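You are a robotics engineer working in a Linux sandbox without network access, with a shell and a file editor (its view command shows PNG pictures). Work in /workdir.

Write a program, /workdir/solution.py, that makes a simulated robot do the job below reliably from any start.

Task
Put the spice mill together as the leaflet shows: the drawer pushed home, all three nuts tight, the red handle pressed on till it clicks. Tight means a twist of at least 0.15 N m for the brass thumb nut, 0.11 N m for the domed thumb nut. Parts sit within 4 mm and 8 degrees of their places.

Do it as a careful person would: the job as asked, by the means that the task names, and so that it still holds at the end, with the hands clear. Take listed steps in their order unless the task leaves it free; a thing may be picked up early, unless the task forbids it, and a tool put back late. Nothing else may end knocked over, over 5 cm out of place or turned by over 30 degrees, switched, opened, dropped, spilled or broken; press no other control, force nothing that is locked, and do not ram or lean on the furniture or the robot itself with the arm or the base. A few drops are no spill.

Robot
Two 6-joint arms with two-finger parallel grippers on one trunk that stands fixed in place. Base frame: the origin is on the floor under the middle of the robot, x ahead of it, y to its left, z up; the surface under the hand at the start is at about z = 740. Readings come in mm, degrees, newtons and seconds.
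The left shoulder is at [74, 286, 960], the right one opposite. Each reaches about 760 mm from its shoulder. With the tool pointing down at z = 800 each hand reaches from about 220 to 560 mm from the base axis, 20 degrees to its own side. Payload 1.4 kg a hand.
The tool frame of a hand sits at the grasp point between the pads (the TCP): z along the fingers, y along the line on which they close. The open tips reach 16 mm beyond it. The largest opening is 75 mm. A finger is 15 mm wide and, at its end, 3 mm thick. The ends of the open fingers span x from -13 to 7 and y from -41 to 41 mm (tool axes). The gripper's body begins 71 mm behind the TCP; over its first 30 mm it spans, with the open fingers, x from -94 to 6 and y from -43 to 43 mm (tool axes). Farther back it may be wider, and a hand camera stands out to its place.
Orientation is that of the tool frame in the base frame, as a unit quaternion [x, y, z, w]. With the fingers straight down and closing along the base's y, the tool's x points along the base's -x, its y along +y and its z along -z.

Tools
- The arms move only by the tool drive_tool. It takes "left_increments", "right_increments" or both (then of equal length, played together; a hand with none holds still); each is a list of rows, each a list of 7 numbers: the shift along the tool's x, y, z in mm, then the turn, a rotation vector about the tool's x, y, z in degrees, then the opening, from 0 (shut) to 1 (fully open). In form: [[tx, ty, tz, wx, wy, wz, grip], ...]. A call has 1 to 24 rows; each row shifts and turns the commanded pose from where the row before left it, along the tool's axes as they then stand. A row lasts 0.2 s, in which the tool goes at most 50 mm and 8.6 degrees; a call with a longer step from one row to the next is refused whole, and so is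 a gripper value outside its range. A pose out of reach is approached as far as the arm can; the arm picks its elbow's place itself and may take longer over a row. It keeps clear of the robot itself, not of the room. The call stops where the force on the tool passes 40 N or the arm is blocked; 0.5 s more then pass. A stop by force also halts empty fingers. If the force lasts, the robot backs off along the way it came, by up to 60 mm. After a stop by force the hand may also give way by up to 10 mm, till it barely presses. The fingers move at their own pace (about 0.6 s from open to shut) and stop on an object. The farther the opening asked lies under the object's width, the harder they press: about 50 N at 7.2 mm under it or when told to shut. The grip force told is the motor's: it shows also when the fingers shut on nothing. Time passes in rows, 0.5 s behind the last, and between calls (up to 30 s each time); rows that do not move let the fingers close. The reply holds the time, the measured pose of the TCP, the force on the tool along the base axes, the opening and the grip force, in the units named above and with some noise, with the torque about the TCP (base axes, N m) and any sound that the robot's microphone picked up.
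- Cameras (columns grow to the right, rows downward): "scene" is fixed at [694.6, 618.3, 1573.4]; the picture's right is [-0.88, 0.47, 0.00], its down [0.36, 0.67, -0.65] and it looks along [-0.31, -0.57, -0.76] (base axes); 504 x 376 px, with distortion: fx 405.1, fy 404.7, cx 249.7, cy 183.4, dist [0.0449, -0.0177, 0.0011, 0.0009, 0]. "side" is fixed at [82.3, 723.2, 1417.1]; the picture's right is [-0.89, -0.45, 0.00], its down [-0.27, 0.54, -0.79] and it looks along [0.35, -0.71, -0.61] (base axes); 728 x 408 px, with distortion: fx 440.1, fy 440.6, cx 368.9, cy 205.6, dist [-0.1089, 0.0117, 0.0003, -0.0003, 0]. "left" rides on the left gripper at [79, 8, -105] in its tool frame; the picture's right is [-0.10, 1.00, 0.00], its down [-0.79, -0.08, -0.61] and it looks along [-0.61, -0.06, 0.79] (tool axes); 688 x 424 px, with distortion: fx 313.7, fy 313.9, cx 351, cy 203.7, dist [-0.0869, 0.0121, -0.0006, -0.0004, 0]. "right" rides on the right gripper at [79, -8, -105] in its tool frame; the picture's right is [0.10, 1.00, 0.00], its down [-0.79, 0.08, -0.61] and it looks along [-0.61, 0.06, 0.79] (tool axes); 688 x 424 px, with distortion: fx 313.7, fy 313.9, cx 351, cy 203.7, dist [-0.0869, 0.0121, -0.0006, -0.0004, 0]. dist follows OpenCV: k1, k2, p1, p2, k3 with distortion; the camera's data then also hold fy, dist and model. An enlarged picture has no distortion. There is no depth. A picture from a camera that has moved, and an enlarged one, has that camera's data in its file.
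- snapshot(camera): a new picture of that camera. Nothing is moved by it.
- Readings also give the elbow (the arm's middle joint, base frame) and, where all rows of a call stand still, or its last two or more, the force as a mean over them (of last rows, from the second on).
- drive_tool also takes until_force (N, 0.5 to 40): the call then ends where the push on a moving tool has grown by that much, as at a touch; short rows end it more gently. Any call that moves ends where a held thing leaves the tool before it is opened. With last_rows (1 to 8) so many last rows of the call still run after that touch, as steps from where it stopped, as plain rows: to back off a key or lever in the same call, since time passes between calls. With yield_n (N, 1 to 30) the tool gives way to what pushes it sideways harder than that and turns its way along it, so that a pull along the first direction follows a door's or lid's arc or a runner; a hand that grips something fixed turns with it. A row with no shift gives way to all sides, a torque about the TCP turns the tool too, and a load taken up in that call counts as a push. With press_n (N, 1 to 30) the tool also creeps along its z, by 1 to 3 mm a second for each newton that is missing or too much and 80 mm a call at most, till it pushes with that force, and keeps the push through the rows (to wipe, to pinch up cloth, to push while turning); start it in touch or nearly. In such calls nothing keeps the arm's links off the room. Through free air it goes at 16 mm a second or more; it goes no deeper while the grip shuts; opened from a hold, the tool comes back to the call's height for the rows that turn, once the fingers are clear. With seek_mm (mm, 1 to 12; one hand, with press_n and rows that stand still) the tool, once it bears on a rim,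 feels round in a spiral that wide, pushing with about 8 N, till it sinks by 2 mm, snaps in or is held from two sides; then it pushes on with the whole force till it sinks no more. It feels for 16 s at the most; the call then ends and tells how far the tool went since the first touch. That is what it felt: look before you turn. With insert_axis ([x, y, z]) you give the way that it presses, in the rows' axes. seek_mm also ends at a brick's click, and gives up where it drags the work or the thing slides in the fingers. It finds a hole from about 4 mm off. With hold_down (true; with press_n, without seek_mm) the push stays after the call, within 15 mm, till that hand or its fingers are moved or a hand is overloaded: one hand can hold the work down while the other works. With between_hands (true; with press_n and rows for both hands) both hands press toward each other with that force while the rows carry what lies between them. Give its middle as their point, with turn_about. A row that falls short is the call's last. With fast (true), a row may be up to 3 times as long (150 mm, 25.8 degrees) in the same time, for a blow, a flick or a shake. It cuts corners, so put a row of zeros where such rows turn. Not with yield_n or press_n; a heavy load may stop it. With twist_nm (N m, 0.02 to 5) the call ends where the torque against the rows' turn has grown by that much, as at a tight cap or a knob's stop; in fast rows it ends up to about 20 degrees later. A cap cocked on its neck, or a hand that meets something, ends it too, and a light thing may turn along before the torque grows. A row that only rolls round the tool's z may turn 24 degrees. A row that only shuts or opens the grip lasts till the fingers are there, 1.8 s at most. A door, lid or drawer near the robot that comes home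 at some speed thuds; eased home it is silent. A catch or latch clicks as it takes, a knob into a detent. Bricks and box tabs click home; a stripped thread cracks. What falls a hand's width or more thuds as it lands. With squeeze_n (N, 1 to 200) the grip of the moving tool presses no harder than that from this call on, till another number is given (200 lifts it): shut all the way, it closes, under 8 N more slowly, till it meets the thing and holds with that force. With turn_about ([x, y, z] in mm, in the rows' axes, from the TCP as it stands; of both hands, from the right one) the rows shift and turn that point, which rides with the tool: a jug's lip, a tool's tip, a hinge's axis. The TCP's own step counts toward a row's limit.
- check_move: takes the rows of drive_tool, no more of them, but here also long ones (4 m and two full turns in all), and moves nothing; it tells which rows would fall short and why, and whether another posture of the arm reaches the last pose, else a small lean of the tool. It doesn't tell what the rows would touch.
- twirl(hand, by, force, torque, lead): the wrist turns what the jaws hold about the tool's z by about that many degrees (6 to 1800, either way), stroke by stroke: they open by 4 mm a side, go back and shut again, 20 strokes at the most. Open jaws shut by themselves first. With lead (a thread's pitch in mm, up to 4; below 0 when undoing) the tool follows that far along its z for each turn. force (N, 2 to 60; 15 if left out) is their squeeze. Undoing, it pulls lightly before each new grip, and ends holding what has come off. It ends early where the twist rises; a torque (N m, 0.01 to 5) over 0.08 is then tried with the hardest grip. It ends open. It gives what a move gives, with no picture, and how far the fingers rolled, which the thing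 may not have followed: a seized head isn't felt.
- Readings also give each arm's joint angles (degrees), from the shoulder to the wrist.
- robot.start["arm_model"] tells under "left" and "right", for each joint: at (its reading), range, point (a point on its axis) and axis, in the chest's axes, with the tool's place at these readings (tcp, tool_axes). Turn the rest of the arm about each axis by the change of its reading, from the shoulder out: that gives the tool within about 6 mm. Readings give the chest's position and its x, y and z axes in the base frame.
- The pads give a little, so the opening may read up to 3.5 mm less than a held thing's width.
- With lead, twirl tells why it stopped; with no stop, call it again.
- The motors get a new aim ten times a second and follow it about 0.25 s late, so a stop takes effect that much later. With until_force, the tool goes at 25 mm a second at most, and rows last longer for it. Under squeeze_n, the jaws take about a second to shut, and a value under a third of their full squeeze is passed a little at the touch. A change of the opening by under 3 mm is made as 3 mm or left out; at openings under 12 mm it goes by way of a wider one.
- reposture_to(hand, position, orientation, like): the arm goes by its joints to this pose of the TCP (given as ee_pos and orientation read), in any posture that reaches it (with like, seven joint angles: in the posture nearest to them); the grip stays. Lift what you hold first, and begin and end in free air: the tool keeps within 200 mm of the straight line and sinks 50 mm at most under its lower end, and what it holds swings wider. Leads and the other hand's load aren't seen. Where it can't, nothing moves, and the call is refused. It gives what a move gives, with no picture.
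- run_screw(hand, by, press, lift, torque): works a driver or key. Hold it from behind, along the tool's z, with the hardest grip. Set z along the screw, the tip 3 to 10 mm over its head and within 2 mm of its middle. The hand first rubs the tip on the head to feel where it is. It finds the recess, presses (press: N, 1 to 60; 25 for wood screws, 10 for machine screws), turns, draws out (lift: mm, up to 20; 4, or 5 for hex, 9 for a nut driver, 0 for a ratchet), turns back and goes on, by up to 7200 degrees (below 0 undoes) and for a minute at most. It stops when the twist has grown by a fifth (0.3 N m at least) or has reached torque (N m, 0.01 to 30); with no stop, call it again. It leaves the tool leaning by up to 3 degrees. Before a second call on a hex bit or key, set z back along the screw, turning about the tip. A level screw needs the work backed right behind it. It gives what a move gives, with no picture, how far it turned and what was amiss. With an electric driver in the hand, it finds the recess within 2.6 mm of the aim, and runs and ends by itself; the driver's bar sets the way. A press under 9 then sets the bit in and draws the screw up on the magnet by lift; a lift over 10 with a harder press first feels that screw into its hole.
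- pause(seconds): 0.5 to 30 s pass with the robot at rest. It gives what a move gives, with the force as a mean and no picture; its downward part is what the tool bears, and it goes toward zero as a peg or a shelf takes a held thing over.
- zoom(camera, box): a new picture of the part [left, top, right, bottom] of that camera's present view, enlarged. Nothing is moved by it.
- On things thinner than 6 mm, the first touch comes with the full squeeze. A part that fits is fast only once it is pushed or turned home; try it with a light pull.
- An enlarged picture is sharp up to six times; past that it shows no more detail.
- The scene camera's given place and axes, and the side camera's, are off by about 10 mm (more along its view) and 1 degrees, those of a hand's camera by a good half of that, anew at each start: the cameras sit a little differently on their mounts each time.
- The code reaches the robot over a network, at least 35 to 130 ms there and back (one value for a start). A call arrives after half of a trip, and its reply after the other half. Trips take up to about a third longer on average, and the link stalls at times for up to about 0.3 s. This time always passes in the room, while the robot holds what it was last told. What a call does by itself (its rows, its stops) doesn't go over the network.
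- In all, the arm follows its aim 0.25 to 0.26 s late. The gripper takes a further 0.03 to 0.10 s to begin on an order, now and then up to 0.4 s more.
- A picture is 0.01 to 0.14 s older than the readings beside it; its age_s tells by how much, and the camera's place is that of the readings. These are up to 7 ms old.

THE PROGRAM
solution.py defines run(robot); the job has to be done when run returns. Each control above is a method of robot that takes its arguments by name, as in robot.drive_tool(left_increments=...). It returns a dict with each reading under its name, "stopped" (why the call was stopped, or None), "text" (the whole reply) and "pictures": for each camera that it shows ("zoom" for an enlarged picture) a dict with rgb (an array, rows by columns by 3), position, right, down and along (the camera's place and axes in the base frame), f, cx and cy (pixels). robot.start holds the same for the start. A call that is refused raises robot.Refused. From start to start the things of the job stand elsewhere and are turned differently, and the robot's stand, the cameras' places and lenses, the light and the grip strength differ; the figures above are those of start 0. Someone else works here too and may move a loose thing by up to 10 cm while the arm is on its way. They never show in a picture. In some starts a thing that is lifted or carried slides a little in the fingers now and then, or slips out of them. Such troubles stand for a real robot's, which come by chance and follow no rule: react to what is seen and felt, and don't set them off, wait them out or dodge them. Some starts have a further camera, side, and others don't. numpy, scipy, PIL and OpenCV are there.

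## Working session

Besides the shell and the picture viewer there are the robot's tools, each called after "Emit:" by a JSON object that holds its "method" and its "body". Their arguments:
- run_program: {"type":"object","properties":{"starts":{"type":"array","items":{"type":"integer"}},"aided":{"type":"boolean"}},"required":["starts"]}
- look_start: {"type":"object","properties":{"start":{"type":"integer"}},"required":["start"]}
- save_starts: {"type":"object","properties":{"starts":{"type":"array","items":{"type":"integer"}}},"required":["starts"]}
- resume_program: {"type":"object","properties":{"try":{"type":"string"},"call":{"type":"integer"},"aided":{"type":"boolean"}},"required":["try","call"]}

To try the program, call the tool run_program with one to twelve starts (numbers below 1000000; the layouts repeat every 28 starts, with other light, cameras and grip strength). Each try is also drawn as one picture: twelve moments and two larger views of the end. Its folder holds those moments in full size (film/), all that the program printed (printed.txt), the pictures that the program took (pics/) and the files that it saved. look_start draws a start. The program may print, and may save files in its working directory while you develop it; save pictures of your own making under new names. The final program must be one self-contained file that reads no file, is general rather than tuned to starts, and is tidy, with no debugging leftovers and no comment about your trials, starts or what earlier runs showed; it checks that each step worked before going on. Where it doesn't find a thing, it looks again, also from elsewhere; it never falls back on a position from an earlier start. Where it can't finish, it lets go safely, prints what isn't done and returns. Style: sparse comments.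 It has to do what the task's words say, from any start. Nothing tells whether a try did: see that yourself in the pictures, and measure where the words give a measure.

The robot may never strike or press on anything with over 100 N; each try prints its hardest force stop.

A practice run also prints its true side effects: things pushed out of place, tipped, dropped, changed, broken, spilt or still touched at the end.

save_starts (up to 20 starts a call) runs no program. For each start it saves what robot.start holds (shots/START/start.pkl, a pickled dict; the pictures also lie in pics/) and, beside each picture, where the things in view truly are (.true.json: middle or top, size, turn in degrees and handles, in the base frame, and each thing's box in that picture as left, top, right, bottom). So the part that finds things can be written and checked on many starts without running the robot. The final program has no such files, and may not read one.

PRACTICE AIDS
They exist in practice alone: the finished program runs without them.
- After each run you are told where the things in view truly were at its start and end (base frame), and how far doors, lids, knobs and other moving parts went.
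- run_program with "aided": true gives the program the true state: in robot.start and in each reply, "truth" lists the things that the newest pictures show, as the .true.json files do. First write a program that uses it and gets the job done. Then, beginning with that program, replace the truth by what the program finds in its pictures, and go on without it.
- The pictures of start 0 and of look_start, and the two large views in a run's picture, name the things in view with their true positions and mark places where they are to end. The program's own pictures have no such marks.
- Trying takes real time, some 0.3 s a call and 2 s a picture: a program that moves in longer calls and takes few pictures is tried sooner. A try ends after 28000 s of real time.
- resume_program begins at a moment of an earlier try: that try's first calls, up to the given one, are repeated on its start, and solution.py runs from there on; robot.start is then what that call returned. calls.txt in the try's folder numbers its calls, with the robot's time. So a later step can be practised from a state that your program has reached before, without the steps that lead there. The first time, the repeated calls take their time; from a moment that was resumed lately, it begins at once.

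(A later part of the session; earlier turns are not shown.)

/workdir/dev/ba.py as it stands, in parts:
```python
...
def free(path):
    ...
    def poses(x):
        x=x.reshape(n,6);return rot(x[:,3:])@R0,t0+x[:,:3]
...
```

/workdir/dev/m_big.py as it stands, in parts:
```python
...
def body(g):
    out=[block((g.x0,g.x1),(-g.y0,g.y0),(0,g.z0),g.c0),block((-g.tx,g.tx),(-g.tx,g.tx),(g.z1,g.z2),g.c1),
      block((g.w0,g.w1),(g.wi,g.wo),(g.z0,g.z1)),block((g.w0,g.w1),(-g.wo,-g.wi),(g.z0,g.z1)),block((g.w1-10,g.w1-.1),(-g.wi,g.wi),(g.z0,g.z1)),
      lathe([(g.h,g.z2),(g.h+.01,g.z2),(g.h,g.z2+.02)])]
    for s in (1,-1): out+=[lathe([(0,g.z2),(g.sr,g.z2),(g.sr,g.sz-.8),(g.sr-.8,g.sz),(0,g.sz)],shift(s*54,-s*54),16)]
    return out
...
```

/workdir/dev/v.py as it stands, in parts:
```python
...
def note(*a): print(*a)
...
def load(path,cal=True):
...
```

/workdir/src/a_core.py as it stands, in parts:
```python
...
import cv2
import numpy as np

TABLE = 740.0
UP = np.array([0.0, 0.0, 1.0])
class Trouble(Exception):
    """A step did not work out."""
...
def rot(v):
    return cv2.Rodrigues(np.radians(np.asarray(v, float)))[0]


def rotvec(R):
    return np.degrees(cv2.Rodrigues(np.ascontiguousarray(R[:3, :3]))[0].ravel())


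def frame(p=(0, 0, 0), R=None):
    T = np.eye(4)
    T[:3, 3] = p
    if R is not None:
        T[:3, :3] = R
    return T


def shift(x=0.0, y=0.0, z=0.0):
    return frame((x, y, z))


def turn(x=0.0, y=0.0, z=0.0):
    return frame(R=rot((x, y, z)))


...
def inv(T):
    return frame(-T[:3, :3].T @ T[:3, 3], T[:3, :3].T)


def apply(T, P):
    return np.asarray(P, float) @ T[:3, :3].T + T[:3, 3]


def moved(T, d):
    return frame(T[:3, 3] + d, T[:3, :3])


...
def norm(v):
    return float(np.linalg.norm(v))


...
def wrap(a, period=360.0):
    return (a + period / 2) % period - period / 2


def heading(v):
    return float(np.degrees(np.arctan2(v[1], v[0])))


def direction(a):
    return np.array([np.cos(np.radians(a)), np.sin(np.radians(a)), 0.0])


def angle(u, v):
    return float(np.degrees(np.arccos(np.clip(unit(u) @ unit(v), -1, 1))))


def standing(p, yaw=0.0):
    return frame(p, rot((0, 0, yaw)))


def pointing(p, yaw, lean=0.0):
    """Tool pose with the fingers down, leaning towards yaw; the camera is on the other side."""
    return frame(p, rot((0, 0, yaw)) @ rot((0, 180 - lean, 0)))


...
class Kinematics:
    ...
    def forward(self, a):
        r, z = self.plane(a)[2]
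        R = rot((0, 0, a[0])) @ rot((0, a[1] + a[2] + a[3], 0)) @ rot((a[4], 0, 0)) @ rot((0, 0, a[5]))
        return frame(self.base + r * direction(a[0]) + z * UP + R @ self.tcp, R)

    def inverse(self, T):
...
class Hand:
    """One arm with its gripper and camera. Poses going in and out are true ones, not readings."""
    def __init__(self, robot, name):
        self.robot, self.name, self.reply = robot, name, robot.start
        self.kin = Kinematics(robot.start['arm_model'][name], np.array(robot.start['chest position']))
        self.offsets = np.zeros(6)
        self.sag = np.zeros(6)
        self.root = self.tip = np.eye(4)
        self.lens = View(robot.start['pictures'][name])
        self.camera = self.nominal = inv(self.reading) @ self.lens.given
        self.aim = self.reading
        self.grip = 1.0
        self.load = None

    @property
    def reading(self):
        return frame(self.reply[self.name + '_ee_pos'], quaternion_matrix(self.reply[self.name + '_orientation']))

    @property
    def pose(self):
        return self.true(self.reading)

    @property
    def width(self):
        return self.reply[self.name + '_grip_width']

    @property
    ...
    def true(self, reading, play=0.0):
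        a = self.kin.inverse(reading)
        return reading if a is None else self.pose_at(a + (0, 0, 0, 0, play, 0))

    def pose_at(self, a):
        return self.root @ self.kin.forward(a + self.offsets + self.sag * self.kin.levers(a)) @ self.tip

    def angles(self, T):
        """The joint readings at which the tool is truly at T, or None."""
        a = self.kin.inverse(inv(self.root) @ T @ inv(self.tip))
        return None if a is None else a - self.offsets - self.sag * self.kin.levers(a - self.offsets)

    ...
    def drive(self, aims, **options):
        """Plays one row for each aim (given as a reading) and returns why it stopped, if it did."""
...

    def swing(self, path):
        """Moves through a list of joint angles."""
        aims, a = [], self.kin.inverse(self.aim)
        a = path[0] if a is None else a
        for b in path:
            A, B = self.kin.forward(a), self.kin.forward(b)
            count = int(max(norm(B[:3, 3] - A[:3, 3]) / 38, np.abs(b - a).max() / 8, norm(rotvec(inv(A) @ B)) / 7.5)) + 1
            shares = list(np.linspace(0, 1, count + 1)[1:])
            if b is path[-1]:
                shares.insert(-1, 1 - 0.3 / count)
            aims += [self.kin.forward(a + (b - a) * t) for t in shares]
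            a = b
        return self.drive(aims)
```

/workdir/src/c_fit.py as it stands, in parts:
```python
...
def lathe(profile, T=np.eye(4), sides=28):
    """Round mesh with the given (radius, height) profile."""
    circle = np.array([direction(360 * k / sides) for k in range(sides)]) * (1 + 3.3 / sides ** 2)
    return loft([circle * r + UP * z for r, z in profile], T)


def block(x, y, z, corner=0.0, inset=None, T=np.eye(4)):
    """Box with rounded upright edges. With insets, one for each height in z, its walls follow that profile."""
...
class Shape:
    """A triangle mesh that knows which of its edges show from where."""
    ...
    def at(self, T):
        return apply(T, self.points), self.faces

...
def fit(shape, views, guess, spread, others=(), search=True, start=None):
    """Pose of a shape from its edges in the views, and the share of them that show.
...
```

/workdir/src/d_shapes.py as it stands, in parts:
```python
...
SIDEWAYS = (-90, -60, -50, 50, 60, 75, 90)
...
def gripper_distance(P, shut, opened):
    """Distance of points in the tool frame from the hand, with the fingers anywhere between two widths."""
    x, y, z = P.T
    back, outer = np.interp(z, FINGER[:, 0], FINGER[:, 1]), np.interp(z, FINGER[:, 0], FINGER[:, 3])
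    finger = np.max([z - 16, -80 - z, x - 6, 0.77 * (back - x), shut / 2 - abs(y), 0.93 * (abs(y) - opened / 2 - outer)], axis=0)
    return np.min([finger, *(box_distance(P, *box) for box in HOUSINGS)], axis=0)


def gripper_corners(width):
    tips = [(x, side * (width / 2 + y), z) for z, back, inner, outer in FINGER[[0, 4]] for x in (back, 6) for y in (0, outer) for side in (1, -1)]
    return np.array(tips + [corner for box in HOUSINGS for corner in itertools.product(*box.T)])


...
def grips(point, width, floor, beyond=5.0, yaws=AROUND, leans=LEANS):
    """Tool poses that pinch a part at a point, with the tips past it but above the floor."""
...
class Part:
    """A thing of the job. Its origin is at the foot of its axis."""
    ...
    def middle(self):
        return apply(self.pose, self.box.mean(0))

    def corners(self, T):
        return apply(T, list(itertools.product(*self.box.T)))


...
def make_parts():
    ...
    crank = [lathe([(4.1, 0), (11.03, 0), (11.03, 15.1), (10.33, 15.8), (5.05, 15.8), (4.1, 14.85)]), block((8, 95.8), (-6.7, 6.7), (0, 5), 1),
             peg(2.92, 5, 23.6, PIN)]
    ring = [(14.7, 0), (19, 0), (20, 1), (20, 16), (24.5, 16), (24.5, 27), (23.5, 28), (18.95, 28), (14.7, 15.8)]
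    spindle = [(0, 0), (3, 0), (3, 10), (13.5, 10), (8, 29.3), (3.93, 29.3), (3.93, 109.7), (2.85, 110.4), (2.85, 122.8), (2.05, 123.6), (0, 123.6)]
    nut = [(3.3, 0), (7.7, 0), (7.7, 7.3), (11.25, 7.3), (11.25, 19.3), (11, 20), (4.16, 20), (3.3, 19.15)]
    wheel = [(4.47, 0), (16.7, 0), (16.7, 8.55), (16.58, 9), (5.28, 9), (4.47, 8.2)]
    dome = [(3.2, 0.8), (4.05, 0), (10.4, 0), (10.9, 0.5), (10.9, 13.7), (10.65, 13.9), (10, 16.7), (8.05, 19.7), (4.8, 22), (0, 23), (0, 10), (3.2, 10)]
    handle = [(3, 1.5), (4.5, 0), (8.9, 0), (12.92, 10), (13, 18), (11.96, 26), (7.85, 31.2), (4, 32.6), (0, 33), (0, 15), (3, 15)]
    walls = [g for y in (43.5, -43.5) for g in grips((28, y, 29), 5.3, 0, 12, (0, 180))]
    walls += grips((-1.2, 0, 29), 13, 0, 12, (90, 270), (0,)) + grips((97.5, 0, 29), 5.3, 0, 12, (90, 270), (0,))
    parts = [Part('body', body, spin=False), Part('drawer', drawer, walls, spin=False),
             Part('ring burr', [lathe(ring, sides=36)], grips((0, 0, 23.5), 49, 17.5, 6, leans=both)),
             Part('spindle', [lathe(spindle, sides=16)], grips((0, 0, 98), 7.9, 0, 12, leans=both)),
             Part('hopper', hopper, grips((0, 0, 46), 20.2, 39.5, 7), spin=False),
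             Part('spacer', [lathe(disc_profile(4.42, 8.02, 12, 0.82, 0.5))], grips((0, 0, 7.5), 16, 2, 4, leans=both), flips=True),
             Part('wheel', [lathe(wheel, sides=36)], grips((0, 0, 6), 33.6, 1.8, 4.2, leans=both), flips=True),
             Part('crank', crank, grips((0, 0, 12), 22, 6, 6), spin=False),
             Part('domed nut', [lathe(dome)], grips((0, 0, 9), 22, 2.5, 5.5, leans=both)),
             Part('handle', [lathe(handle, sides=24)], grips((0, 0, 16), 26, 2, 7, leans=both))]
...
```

View /tmp/a.png

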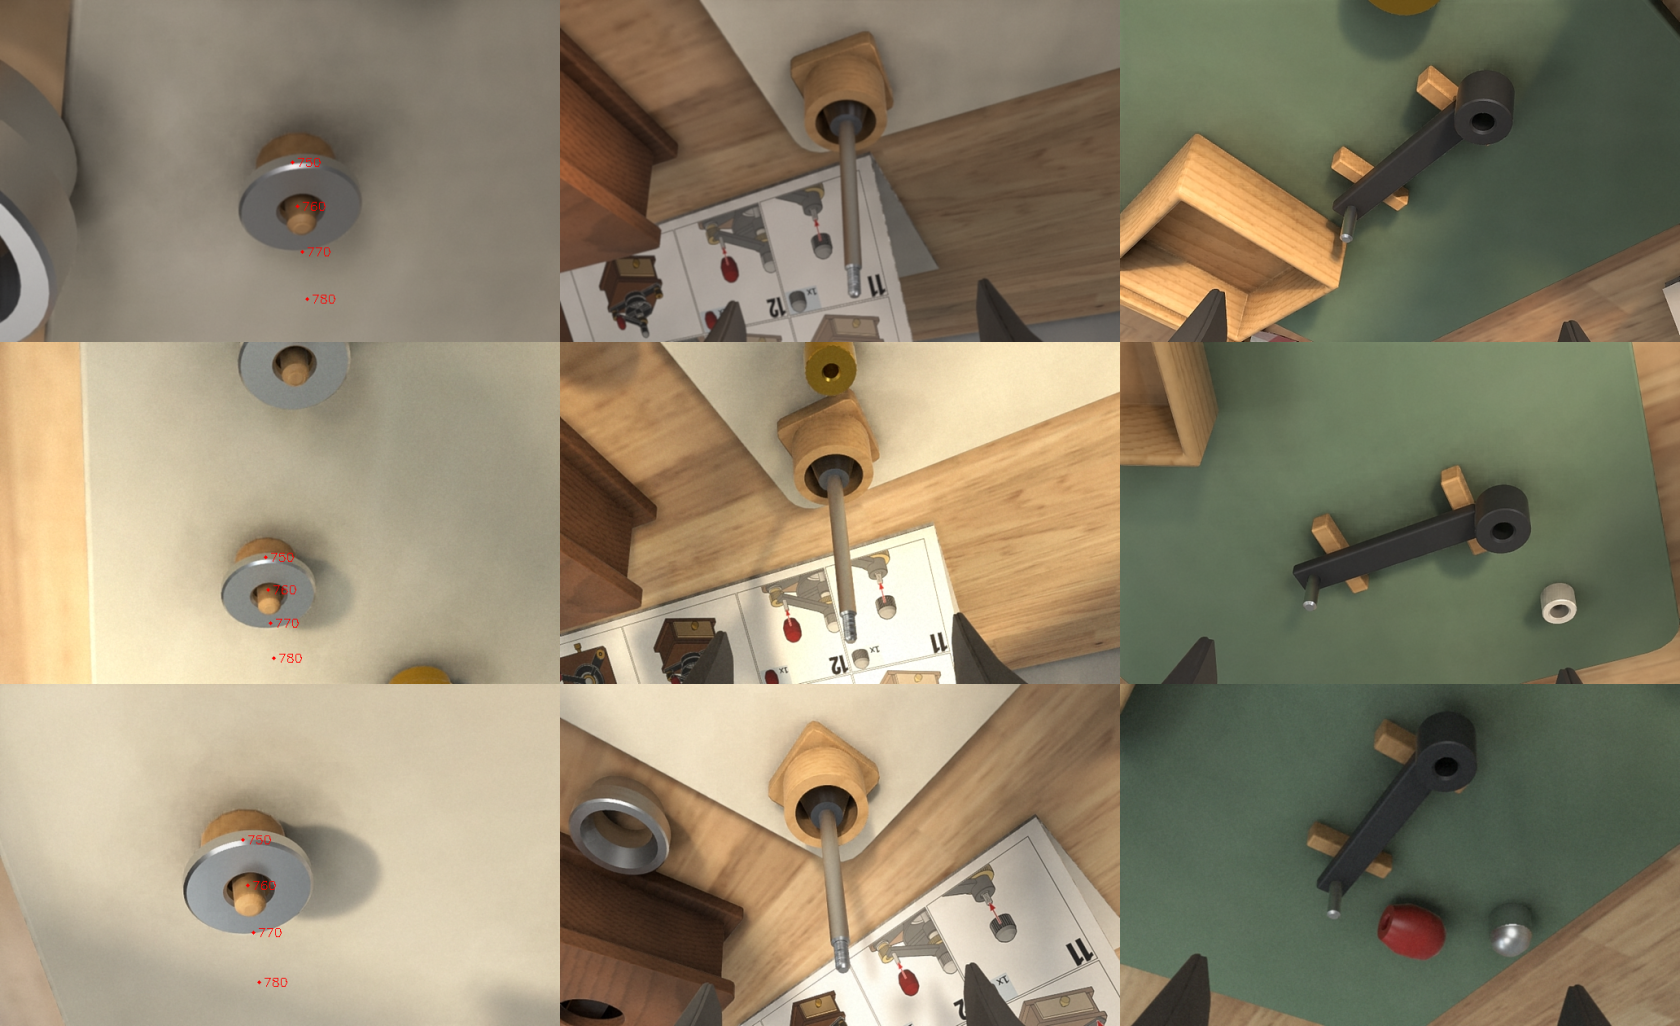

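```bash
cd /workdir; python3 - <<'E'
import re
s=open('src/a_core.py').read()
s=s.replace("import numpy as np\n","import numpy as np\nfrom scipy.spatial import cKDTree\n",1)
old=s[s.index("    def swing(self, path):"):]
new='''    def lifted(self, a, height):
        """Joint angles that raise the tool to a height, leaning it outwards only where it has to."""
        while self.pose_at(a)[2, 3] < height:
            b = self.angles(moved(self.pose_at(a), 12 * UP))
            a = b if b is not None and self.kin.slack(b) > min(2, self.kin.slack(a)) else a - (0, 1.5, 0, 0, 0, 0)
        return a

    def steps(self, path, size):
        """Joint angles along a path, so close that the tool goes no farther than size from one to the next."""
        found = []
        for a, b in zip(path, path[1:]):
            A, B = self.kin.forward(a), self.kin.forward(b)
            count = int(np.ceil(max(norm(B[:3, 3] - A[:3, 3]), 4.7 * np.abs(b - a).max(), 5 * norm(rotvec(inv(A) @ B))) / size))
            found += [a + (b - a) * (k + 1) / count for k in range(count)]
        return found

    def swing(self, path):
        """Moves through a list of joint angles."""
        way = [self.kin.inverse(self.aim)]
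        way += self.steps(way + path, 38) or path[-1:]
        way.insert(-1, 0.3 * way[-2] + 0.7 * way[-1])
        return self.drive([self.kin.forward(a) for a in way[1:]])
'''
s=s.replace(old,new).replace("        self.load = None\n","        self.part = self.load = None\n")
open('src/a_core.py','w').write(s)
s=open('src/c_fit.py').read()
s+='''

def refit(pieces, views, pivot, spread, others=(), search=True):
    """The motion that brings meshes onto their edges in the views. Spread is given in the pivot's axes."""
    shape = Shape(*[(apply(inv(pivot), points), faces) for points, faces in pieces])
    T, seen = fit(shape, views, pivot, spread, others, search)
    return T @ inv(pivot), seen
'''
open('src/c_fit.py','w').write(s)
s=open('src/d_shapes.py').read()
s=s.replace('''    walls = [g for y in (43.5, -43.5) for g in grips((28, y, 29), 5.3, 0, 12, (0, 180))]
    walls += grips((-1.2, 0, 29), 13, 0, 12, (90, 270), (0,)) + grips((97.5, 0, 29), 5.3, 0, 12, (90, 270), (0,))
''','''    walls = [g for y in (43.5, -43.5) for g in grips((45, y, 30), 5.3, 0, 10, (0, 180))]
    walls += grips((-1.2, -20, 33), 13, 0, 8, (90,)) + grips((-1.2, 20, 33), 13, 0, 8, (270,))
    ledges = [g for y in (45.3, -45.3) for g in grips((0, y, 71), 49.7, 0, 6, (0, 180))]
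''').replace("Part('body', body, spin=False)","Part('body', body, ledges, spin=False)")
s=s.replace('''    def corners(self, T):''','''    @property
    def mesh(self):
        return self.shape.at(self.pose)

    def corners(self, T):''')
open('src/d_shapes.py','w').write(s)
E
cat > src/e_bench.py <<'E'


# ---------------------------------------------------------------- the bench and the ways across it

Option = collections.namedtuple('Option', 'cost hand grip tool pose')
HOVER = 42.0
REGRASP = 5.0


def holders(green, cream):
    """Meshes of the pegs, the cup and the rests that are fixed to the boards."""
    pegs = [lathe([(0, 0), (7, 0), (7, 8), (2.2, 8), (2.2, 14), (0, 14)], cream @ shift(-110, y), 14) for y in (-20, 40)]
    cup = lathe([(0, 0), (21, 0), (21, 29), (15.5, 29), (15.5, 2), (0, 2)], cream @ shift(100, -105))
    rests = [block((7, 43), (y - 4.5, y + 4.5), (0, 9), T=green) for y in (72.5, 20.5)]
    return [*pegs, cup, block((77, 123), (-128, -82), (0, 5), 4, T=cream), *rests]


def lying(part, spot, yaw):
    """Pose of a round part on its side, with its top towards yaw."""
    return standing(spot + UP * part.radius, yaw) @ turn(y=90) @ shift(z=-part.height / 2)


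def cheapest(takes, puts):
    """The cheapest pair of a way to take a part and a way to put it that share their grip."""
    return min(((takes[key].cost + puts[key].cost, takes[key], puts[key]) for key in takes if key in puts),
               key=lambda pair: pair[0], default=(np.inf, None, None))


class Bench:
    """Knows where everything stands and where there is room for the hands."""

    def __init__(self, robot):
        self.hands = [Hand(robot, name) for name in ('left', 'right')]
        self.parts = make_parts()
        self.body = self.parts['body']
        self.body.seat = np.eye(4)
        self.boards, self.holders, self.fixed = [], [], np.zeros((0, 3))
        self.reserved = np.zeros((0, 3))

    def set_boards(self, green, cream):
        """Takes the poses of the boards' tops. The leaflet leans behind them and the table ends before them."""
        self.boards, self.holders = [green, cream], holders(green, cream)
        self.centre = (green[:3, 3] + cream[:3, 3]) / 2 * (1, 1, 0) + TABLE * UP
        side = np.linspace(-150, 150, 61)
        edge = np.array([p for s in side for e in (-150, 150) for p in ((s, e, 0), (e, s, 0))])
        leaflet = [self.centre + (168 + 0.56 * z, y, z) for z in range(0, 270, 9) for y in range(-216, 217, 9)]
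        self.fixed = np.vstack([*(apply(T, edge) for T in self.boards), *map(surface_points, self.holders), leaflet])

    def floor(self, P):
        on_board = sum((np.abs(apply(inv(T), P)[..., :2]) < 150).all(-1) for T in self.boards)
        return TABLE + 10 * np.minimum(on_board, 1)

    def placed(self, *but):
        """The parts whose place is known and that no hand holds."""
        return [p for p in self.parts.values() if p.pose is not None and p not in but and all(h.part is not p for h in self.hands)]

    def mill(self):
        return [part for part in self.placed() if part.seat is not None]

    def set_mill(self, pose):
        for part in self.mill():
            part.pose = pose @ part.seat

    def cloud(self, *but):
        return np.vstack([self.fixed, *(apply(part.pose, part.cloud) for part in self.placed(*but))])

    def gap(self, tool, cloud, shut, opened):
        """Room between the gripper and its surroundings. The finger tips may come close to the table."""
        corners, P = apply(tool, gripper_corners(opened)), apply(inv(tool), cloud)
        P = P[(np.abs(P - (-15, 0, -105)) < (140, 110, 145)).all(1)]
        above = corners[:, 2] - self.floor(corners)
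        above[8:16] = 6 * above[8:16] if above[8:16].min() > 0 else above[8:16]
        return min(above.min(), gripper_distance(P, shut, opened).min(initial=25))

    def travel(self, hand, goal):
        """Moves a hand by the lowest way that is free."""
        start, end = hand.kin.inverse(hand.aim), hand.angles(goal)
        if end is None:
            raise Trouble('a pose is out of the %s arm\'s reach' % hand.name)
        cloud, widths = self.cloud(), sorted((hand.width, hand.width if hand.part else hand.grip * 75))
        tree = cKDTree(cloud)

        def room(tool):
            gap = self.gap(tool, cloud, *widths)
            if hand.part:
                P = apply(tool @ hand.load, hand.part.cloud[::len(hand.part.cloud) // 300 + 1])
                gap = min(gap, (P[:, 2] - self.floor(P)).min(), tree.query(P, distance_upper_bound=30)[0].min() - 2)
            return gap

        ends = [(tool[:3, 3], room(tool)) for tool in (hand.pose_at(start), goal)]
        best = (-np.inf, None)
        for height in (0, 830, 860, 895, 930, 970, 1015, 1060):
            path = [start, hand.lifted(start, height), hand.lifted(end, height), end]
            spare = 0.0
            for tool in map(hand.pose_at, hand.steps(path, 14)):
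                need = min(16, *(gap - 2 + 0.1 * norm(tool[:3, 3] - at) for at, gap in ends))
                spare = min(spare, room(tool) - need)
                if spare < best[0]:
                    break
            best = max(best, (spare, path), key=lambda way: way[0])
            if spare >= 0:
                break
        if best[0] < -2:
            note('tight way', best[0], [g for _, g in ends])
        if best[0] < -12:
            raise Trouble('there is no free way for the %s hand' % hand.name)
        stopped = hand.swing(best[1][1:])
        if stopped:
            raise Trouble('the %s hand was stopped on its way: %s' % (hand.name, stopped))

    def park(self, hand):
        rest = pointing((250, -hand.kin.sign * 440, 990), -hand.kin.sign * 20)
        if norm(hand.pose[:3, 3] - rest[:3, 3]) > 40:
            self.travel(hand, rest)

    def use(self, hand):
        for other in self.hands:
            if other is not hand:
                self.park(other)

    def options(self, part, poses, away=HOVER * UP, leans=None, tip=0.0):
        """For each hand and kind of grip, the best way to hold a part at one of the poses and to move it away.
        With tip, a part held from the side may stand that far askew."""
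        reachable, found = [], {}
        for pose, (number, grip) in itertools.product(poses, enumerate(part.grips)):
            if leans is not None and grip.lean not in leans:
                continue
            if tip and abs(grip.lean) > 45:
                heel = pose @ frame(R=rot(-UP * 0)) @ turn(z=heading(grip.pose[:3, 1]) - 90)
                pose = moved(heel @ turn(y=np.sign(grip.lean) * tip) @ inv(heel) @ pose, UP * part.radius * np.sin(np.radians(tip)))
            tool = pose @ grip.pose
            if abs(tool[2, 1]) > 0.32 or tool[2, 2] > 0.05:
                continue
            for hand in self.hands:
                slack = hand.slack(moved(tool, away))
                if slack > 2 and (slack := min(slack, hand.slack(tool))) > 2:
                    cost = 5 / slack + (angle(tool[:3, 2], -UP) / 45) ** 2 + 20 * tool[2, 1] ** 2 + abs(hand.angles(tool)[5]) / 300
                    reachable.append(((hand.name, grip.lean if part.spin else number), Option(cost, hand, grip, tool, pose)))
        cloud = self.cloud(part)
        cloud = cloud[np.linalg.norm(cloud - poses[0][:3, 3], axis=1) < 330]
        for key, option in sorted(reachable, key=lambda item: item[1].cost):
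            if key in found and found[key].cost < option.cost + 0.25:
                continue
            width = option.grip.width
            gap = gripper_distance(apply(inv(option.grip.pose), part.cloud), width + 12, width + 12).min() + 3
            for share in (0, 0.25, 0.55, 1):
                if gap > 2.5:
                    gap = min(gap, self.gap(moved(option.tool, away * share), cloud, width, width + 12))
            cost = option.cost + 12 / max(gap, 1) ** 1.5
            if gap > 2.5 and (key not in found or cost < found[key].cost):
                found[key] = option._replace(cost=cost)
        return found

    def spots(self, part, count):
        """Free, level places for a part, in reach of the hands and apart from each other."""
        grid = np.array([(self.centre[0] + x, y, 0) for x in range(-160, 101, 15) for y in range(-560, 400, 15)], float)
        grid[:, 2] = self.floor(grid)
        size = part.radius if part.spin else norm(np.ptp(part.box, axis=0)[:2]) / 2
        foot = min(size, 45) + 12
        level = np.all([self.floor(grid + foot * direction(a)) == grid[:, 2] for a in range(0, 360, 30)], axis=0)
        things = np.vstack([self.cloud(part), self.reserved])
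        room = cKDTree(things[things[:, 2] > TABLE + 11, :2]).query(grid[:, :2])[0] - size
        reach = np.array([np.linalg.norm((grid - hand.kin.base)[:, :2], axis=1) for hand in self.hands])
        cost = np.maximum(reach - ((470,), (420,)), 0).T @ (0.1, 0.4) + np.maximum(260 - reach, 0).sum(0) - np.minimum(room, 75)
        found = []
        for k in np.argsort(cost):
            if level[k] and room[k] > 22 and len(found) < count and all(norm(grid[k] - spot) > 85 for spot in found):
                found.append(grid[k])
        return found

    def rests(self, part):
        """Places and attitudes in which a part can be left: for each, the ways to put it there and to take it again."""
        found, upright = [], part.pose[2, 2] > 0.7
        for spot in self.spots(part, 6 if part.spin else 4):
            for yaw in (0,) if part.spin else range(0, 360, 30):
                pose = [standing(spot - UP * part.box[0, 2], yaw)]
                takes = self.options(part, pose)
                tipped = {} if upright else self.options(part, pose, leans=SIDEWAYS, tip=16)
                found.append(({**{key: o._replace(cost=o.cost + 1.5) for key, o in tipped.items()}, **takes}, takes))
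            for yaw in () if upright or not part.spin else range(0, 360, 45):
                takes = self.options(part, [lying(part, spot, yaw)])
                found.append((takes, takes))
        return found

    def attitudes(self, part):
        """The part's pose, in each of the forms that look alike."""
        pose = part.pose
        if part.spin and abs(pose[2, 2]) < 0.7:
            pose = pose @ turn(z=heading(-pose[2, :3]))
        return [pose, pose @ shift(z=part.height) @ turn(y=180) @ turn(z=180)] if part.flips else [pose]

    def route(self, part, goals):
        """The first move on the best way to one of the goals: how to take the part, how to put it, and whether that is all."""
        here = self.options(part, self.attitudes(part))
        cost, take, put = cheapest(here, goals or {})
        best = (cost, take, put, True)
        if here and cost > REGRASP + 2:
            rests = self.rests(part)
            onward = [cheapest(takes, goals)[0] if goals else cheapest(takes, takes)[0] / 4 for _, takes in rests]
            if goals:
                onward = [min(rest, *(cheapest(takes, puts)[0] + REGRASP + more for (puts, _), more in zip(rests, onward)))
                          for (_, takes), rest in zip(rests, onward)]
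            for (puts, _), rest in zip(rests, onward):
                cost, take, put = cheapest(here, puts)
                best = min(best, (cost + REGRASP + rest, take, put, False), key=lambda way: way[0])
        if best[1] is None or best[0] == np.inf:
            raise Trouble('no grip can move the %s' % part.name)
        return best[1:]
E
sed -i 's/pose @ frame(R=rot(-UP \* 0)) @ turn/pose @ turn/' src/e_bench.py
cat > dev/aid.py <<'E'
# development only: fills the bench from the truth
NAMES={'wooden mill body':('body',90,(-1,0)),'mill drawer':('drawer',90,(-36.5,0)),'ring burr':('ring burr',0,(0,0)),'burr spindle':('spindle',0,(0,0)),'iron hopper':('hopper',0,(0,0)),
 'white spacer':('spacer',0,(0,0)),'brass setting wheel':('wheel',0,(0,0)),'iron crank':('crank',0,(-42.5,0)),'domed thumb nut':('domed nut',0,(0,0)),'red crank handle':('handle',0,(0,0)),
 'washer':('washer',0,(0,0)),'brass thumb nut':('brass nut',0,(0,0))}
def from_truth(B,things,G=np.eye(4)):
    seen=set();bd={}
    for t in things:
        if 'board' in t['name']: bd[t['name'][0]]=G@standing([*t['centre'][:2],750],wrap(t['yaw'],90));continue
        if t['name'] not in NAMES: continue
        n,dy,o=NAMES[t['name']]
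        if n in('washer','brass nut'): n=('second ' if n in seen else 'first ')+n;seen.add(n.split(' ',1)[1])
        p=B.parts[n];c=np.array(t['centre'],float)
        if t['tilt']>45: p.pose=G@lying(p,c-UP*p.radius,t['yaw'])
        else: p.pose=G@standing(np.r_[c[:2],t['foot_top_z'][0] if t['tilt']<4 else c[2]-p.height/2],t['yaw']+dy)@shift(*o)
        p.tilt=t['tilt']
    B.set_boards(bd['g'],bd['c'])
def shot_truth(s):
    import json,glob
    T={}
    for f in glob.glob(f'/workdir/shots/{s}/pics/*.true.json'):
        for t in json.load(open(f))['things']: T[t['name'],round(t['centre'][0]),round(t['centre'][1])]=t
    return list(T.values())
E
cat > dev/p1.py <<'E'
from v import *
exec(open('aid.py').read())
class R: pass
for s in map(int,sys.argv[1:]):
    r=R();r.start=pickle.load(open(f'/workdir/shots/{s}/start.pkl','rb'))
    B=Bench(r);from_truth(B,shot_truth(s))
    print('start',s,B.centre,len(B.cloud()))
    for p in B.placed():
        t=time.time();o=B.options(p,B.attitudes(p))
        print(' ',p.name,p.middle.round(),'%.1fs'%(time.time()-t),' '.join('%s%d:%.1f'%(k[0][0],v.grip.lean,v.cost) for k,v in sorted(o.items(),key=lambda x:x[1].cost)[:8]))
E
cd dev; export OMP_NUM_THREADS=1; python3 p1.py 1 7
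```

```text
start 1 [ 540. -107.  740.] 19307
  body [ 573. -106.  790.] 0.0s 
  drawer [ 420. -442.  771.] 0.1s r0:0.8 r0:0.8 r10:0.9 r-10:0.9 r0:0.9 r0:0.9 r0:0.9 r-10:0.9
  ring burr [512.  47. 764.] 0.6s l18:0.8 l26:0.9 r26:1.1 l-10:1.1 l34:1.1 r34:1.2 l0:1.2 l-20:1.2
  spindle [642.  88. 814.] 0.2s l42:1.6 l50:1.8 l60:2.3 r60:2.6 l75:3.3
  hopper [554. 312. 775.] 0.2s l18:0.9 l10:0.9 l18:1.0 l18:1.0 l10:1.0 l10:1.0 l10:1.0 l26:1.0
  spacer [ 629. -307.  756.] 0.3s r26:1.0 r34:1.2 r42:1.4
  wheel [ 440. -185.  744.] 0.8s r10:0.6 r18:0.7 r0:0.8 r-10:0.8 r26:0.9 r-20:1.0 r34:1.2 l34:1.4
  crank [ 564. -357.  771.] 0.5s r18:1.0 r18:1.0 r-10:1.1 r10:1.1 r18:1.1 r26:1.1 r10:1.1 r26:1.1
  domed nut [ 376. -210.  752.] 0.7s r0:0.6 r10:0.6 r-10:0.6 r18:0.7 r26:0.9 r-20:0.9 r34:1.2 l34:1.2
  handle [ 408. -327.  763.] 0.0s r90:1.1 r75:1.3 r60:2.1
  first washer [431. 170. 760.] 0.5s l0:1.7 l10:1.7 l18:1.8 l26:2.0 l-10:2.0 l34:2.1 l-20:2.5 l42:2.6
  first brass nut [596. 108. 760.] 0.2s l34:1.3 l42:1.4
  second washer [430. 230. 760.] 0.3s l0:1.7 l10:1.7 l18:1.8 l-10:2.0 l26:2.0 l34:2.1 l-20:2.4 l42:2.6
  second brass nut [473. 128. 760.] 0.4s l10:0.6 l0:0.7 l18:0.7 l26:0.8 l-10:0.9 l-20:1.1 l34:1.1 r34:1.2
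start 7 [ 534.5 -108.   740. ] 19307
  body [ 596. -133.  790.] 0.0s 
  drawer [ 449. -529.  771.] 0.1s r0:0.8 r10:0.9 r-10:0.9 r10:0.9 r0:0.9 r18:1.0 r18:1.0 r10:1.0
  ring burr [510. 309. 764.] 0.2s l10:0.6 l18:0.7 l0:0.7 l26:0.9 l-10:0.9 l-20:1.1 l34:1.1 l42:1.4
  spindle [642.  73. 814.] 0.2s l42:1.7 l50:1.8 l60:2.3 r60:2.5 l75:3.3 r75:3.4
  hopper [677. 255. 775.] 0.0s l42:1.7 l42:1.8 l42:2.3 l42:2.3 l42:2.4 l42:2.6 l34:3.1 l34:3.4
  spacer [ 610. -416.  756.] 0.2s r26:1.0 r34:1.1 r42:1.4 r-20:1.6 r-10:2.8
  wheel [ 456. -405.  754.] 0.4s r10:0.6 r0:0.6 r18:0.7 r-10:0.8 r26:0.9 r-20:1.0 r34:1.2 r42:2.0
  crank [ 555. -349.  771.] 0.4s r18:1.0 r10:1.0 r18:1.1 r10:1.1 r18:1.1 r10:1.1 r-10:1.1 r10:1.2
  domed nut [482. -97. 752.] 0.5s r26:0.9 r-10:1.1 r-20:1.1 r34:1.1 l34:1.2 r42:1.4 l42:1.4 l26:1.5
  handle [ 505. -253.  763.] 0.0s r-90:1.8
  first washer [432. 160. 760.] 0.3s l0:1.8 l10:1.8 l18:1.9 l-10:2.0 l26:2.0 l34:2.1 l-20:2.5 l42:2.7
  first brass nut [659.  -8. 750.] 0.1s 
  second washer [432. 220. 760.] 0.3s l0:1.9 l10:1.9 l18:2.0 l-10:2.0 l26:2.1 l34:2.1 l-20:2.5 l42:2.7
  second brass nut [ 427. -166.  750.] 0.5s r10:0.6 r0:0.7 r18:0.7 r-10:0.8 r26:0.9 r-20:1.0 r34:1.1 l34:1.2
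```

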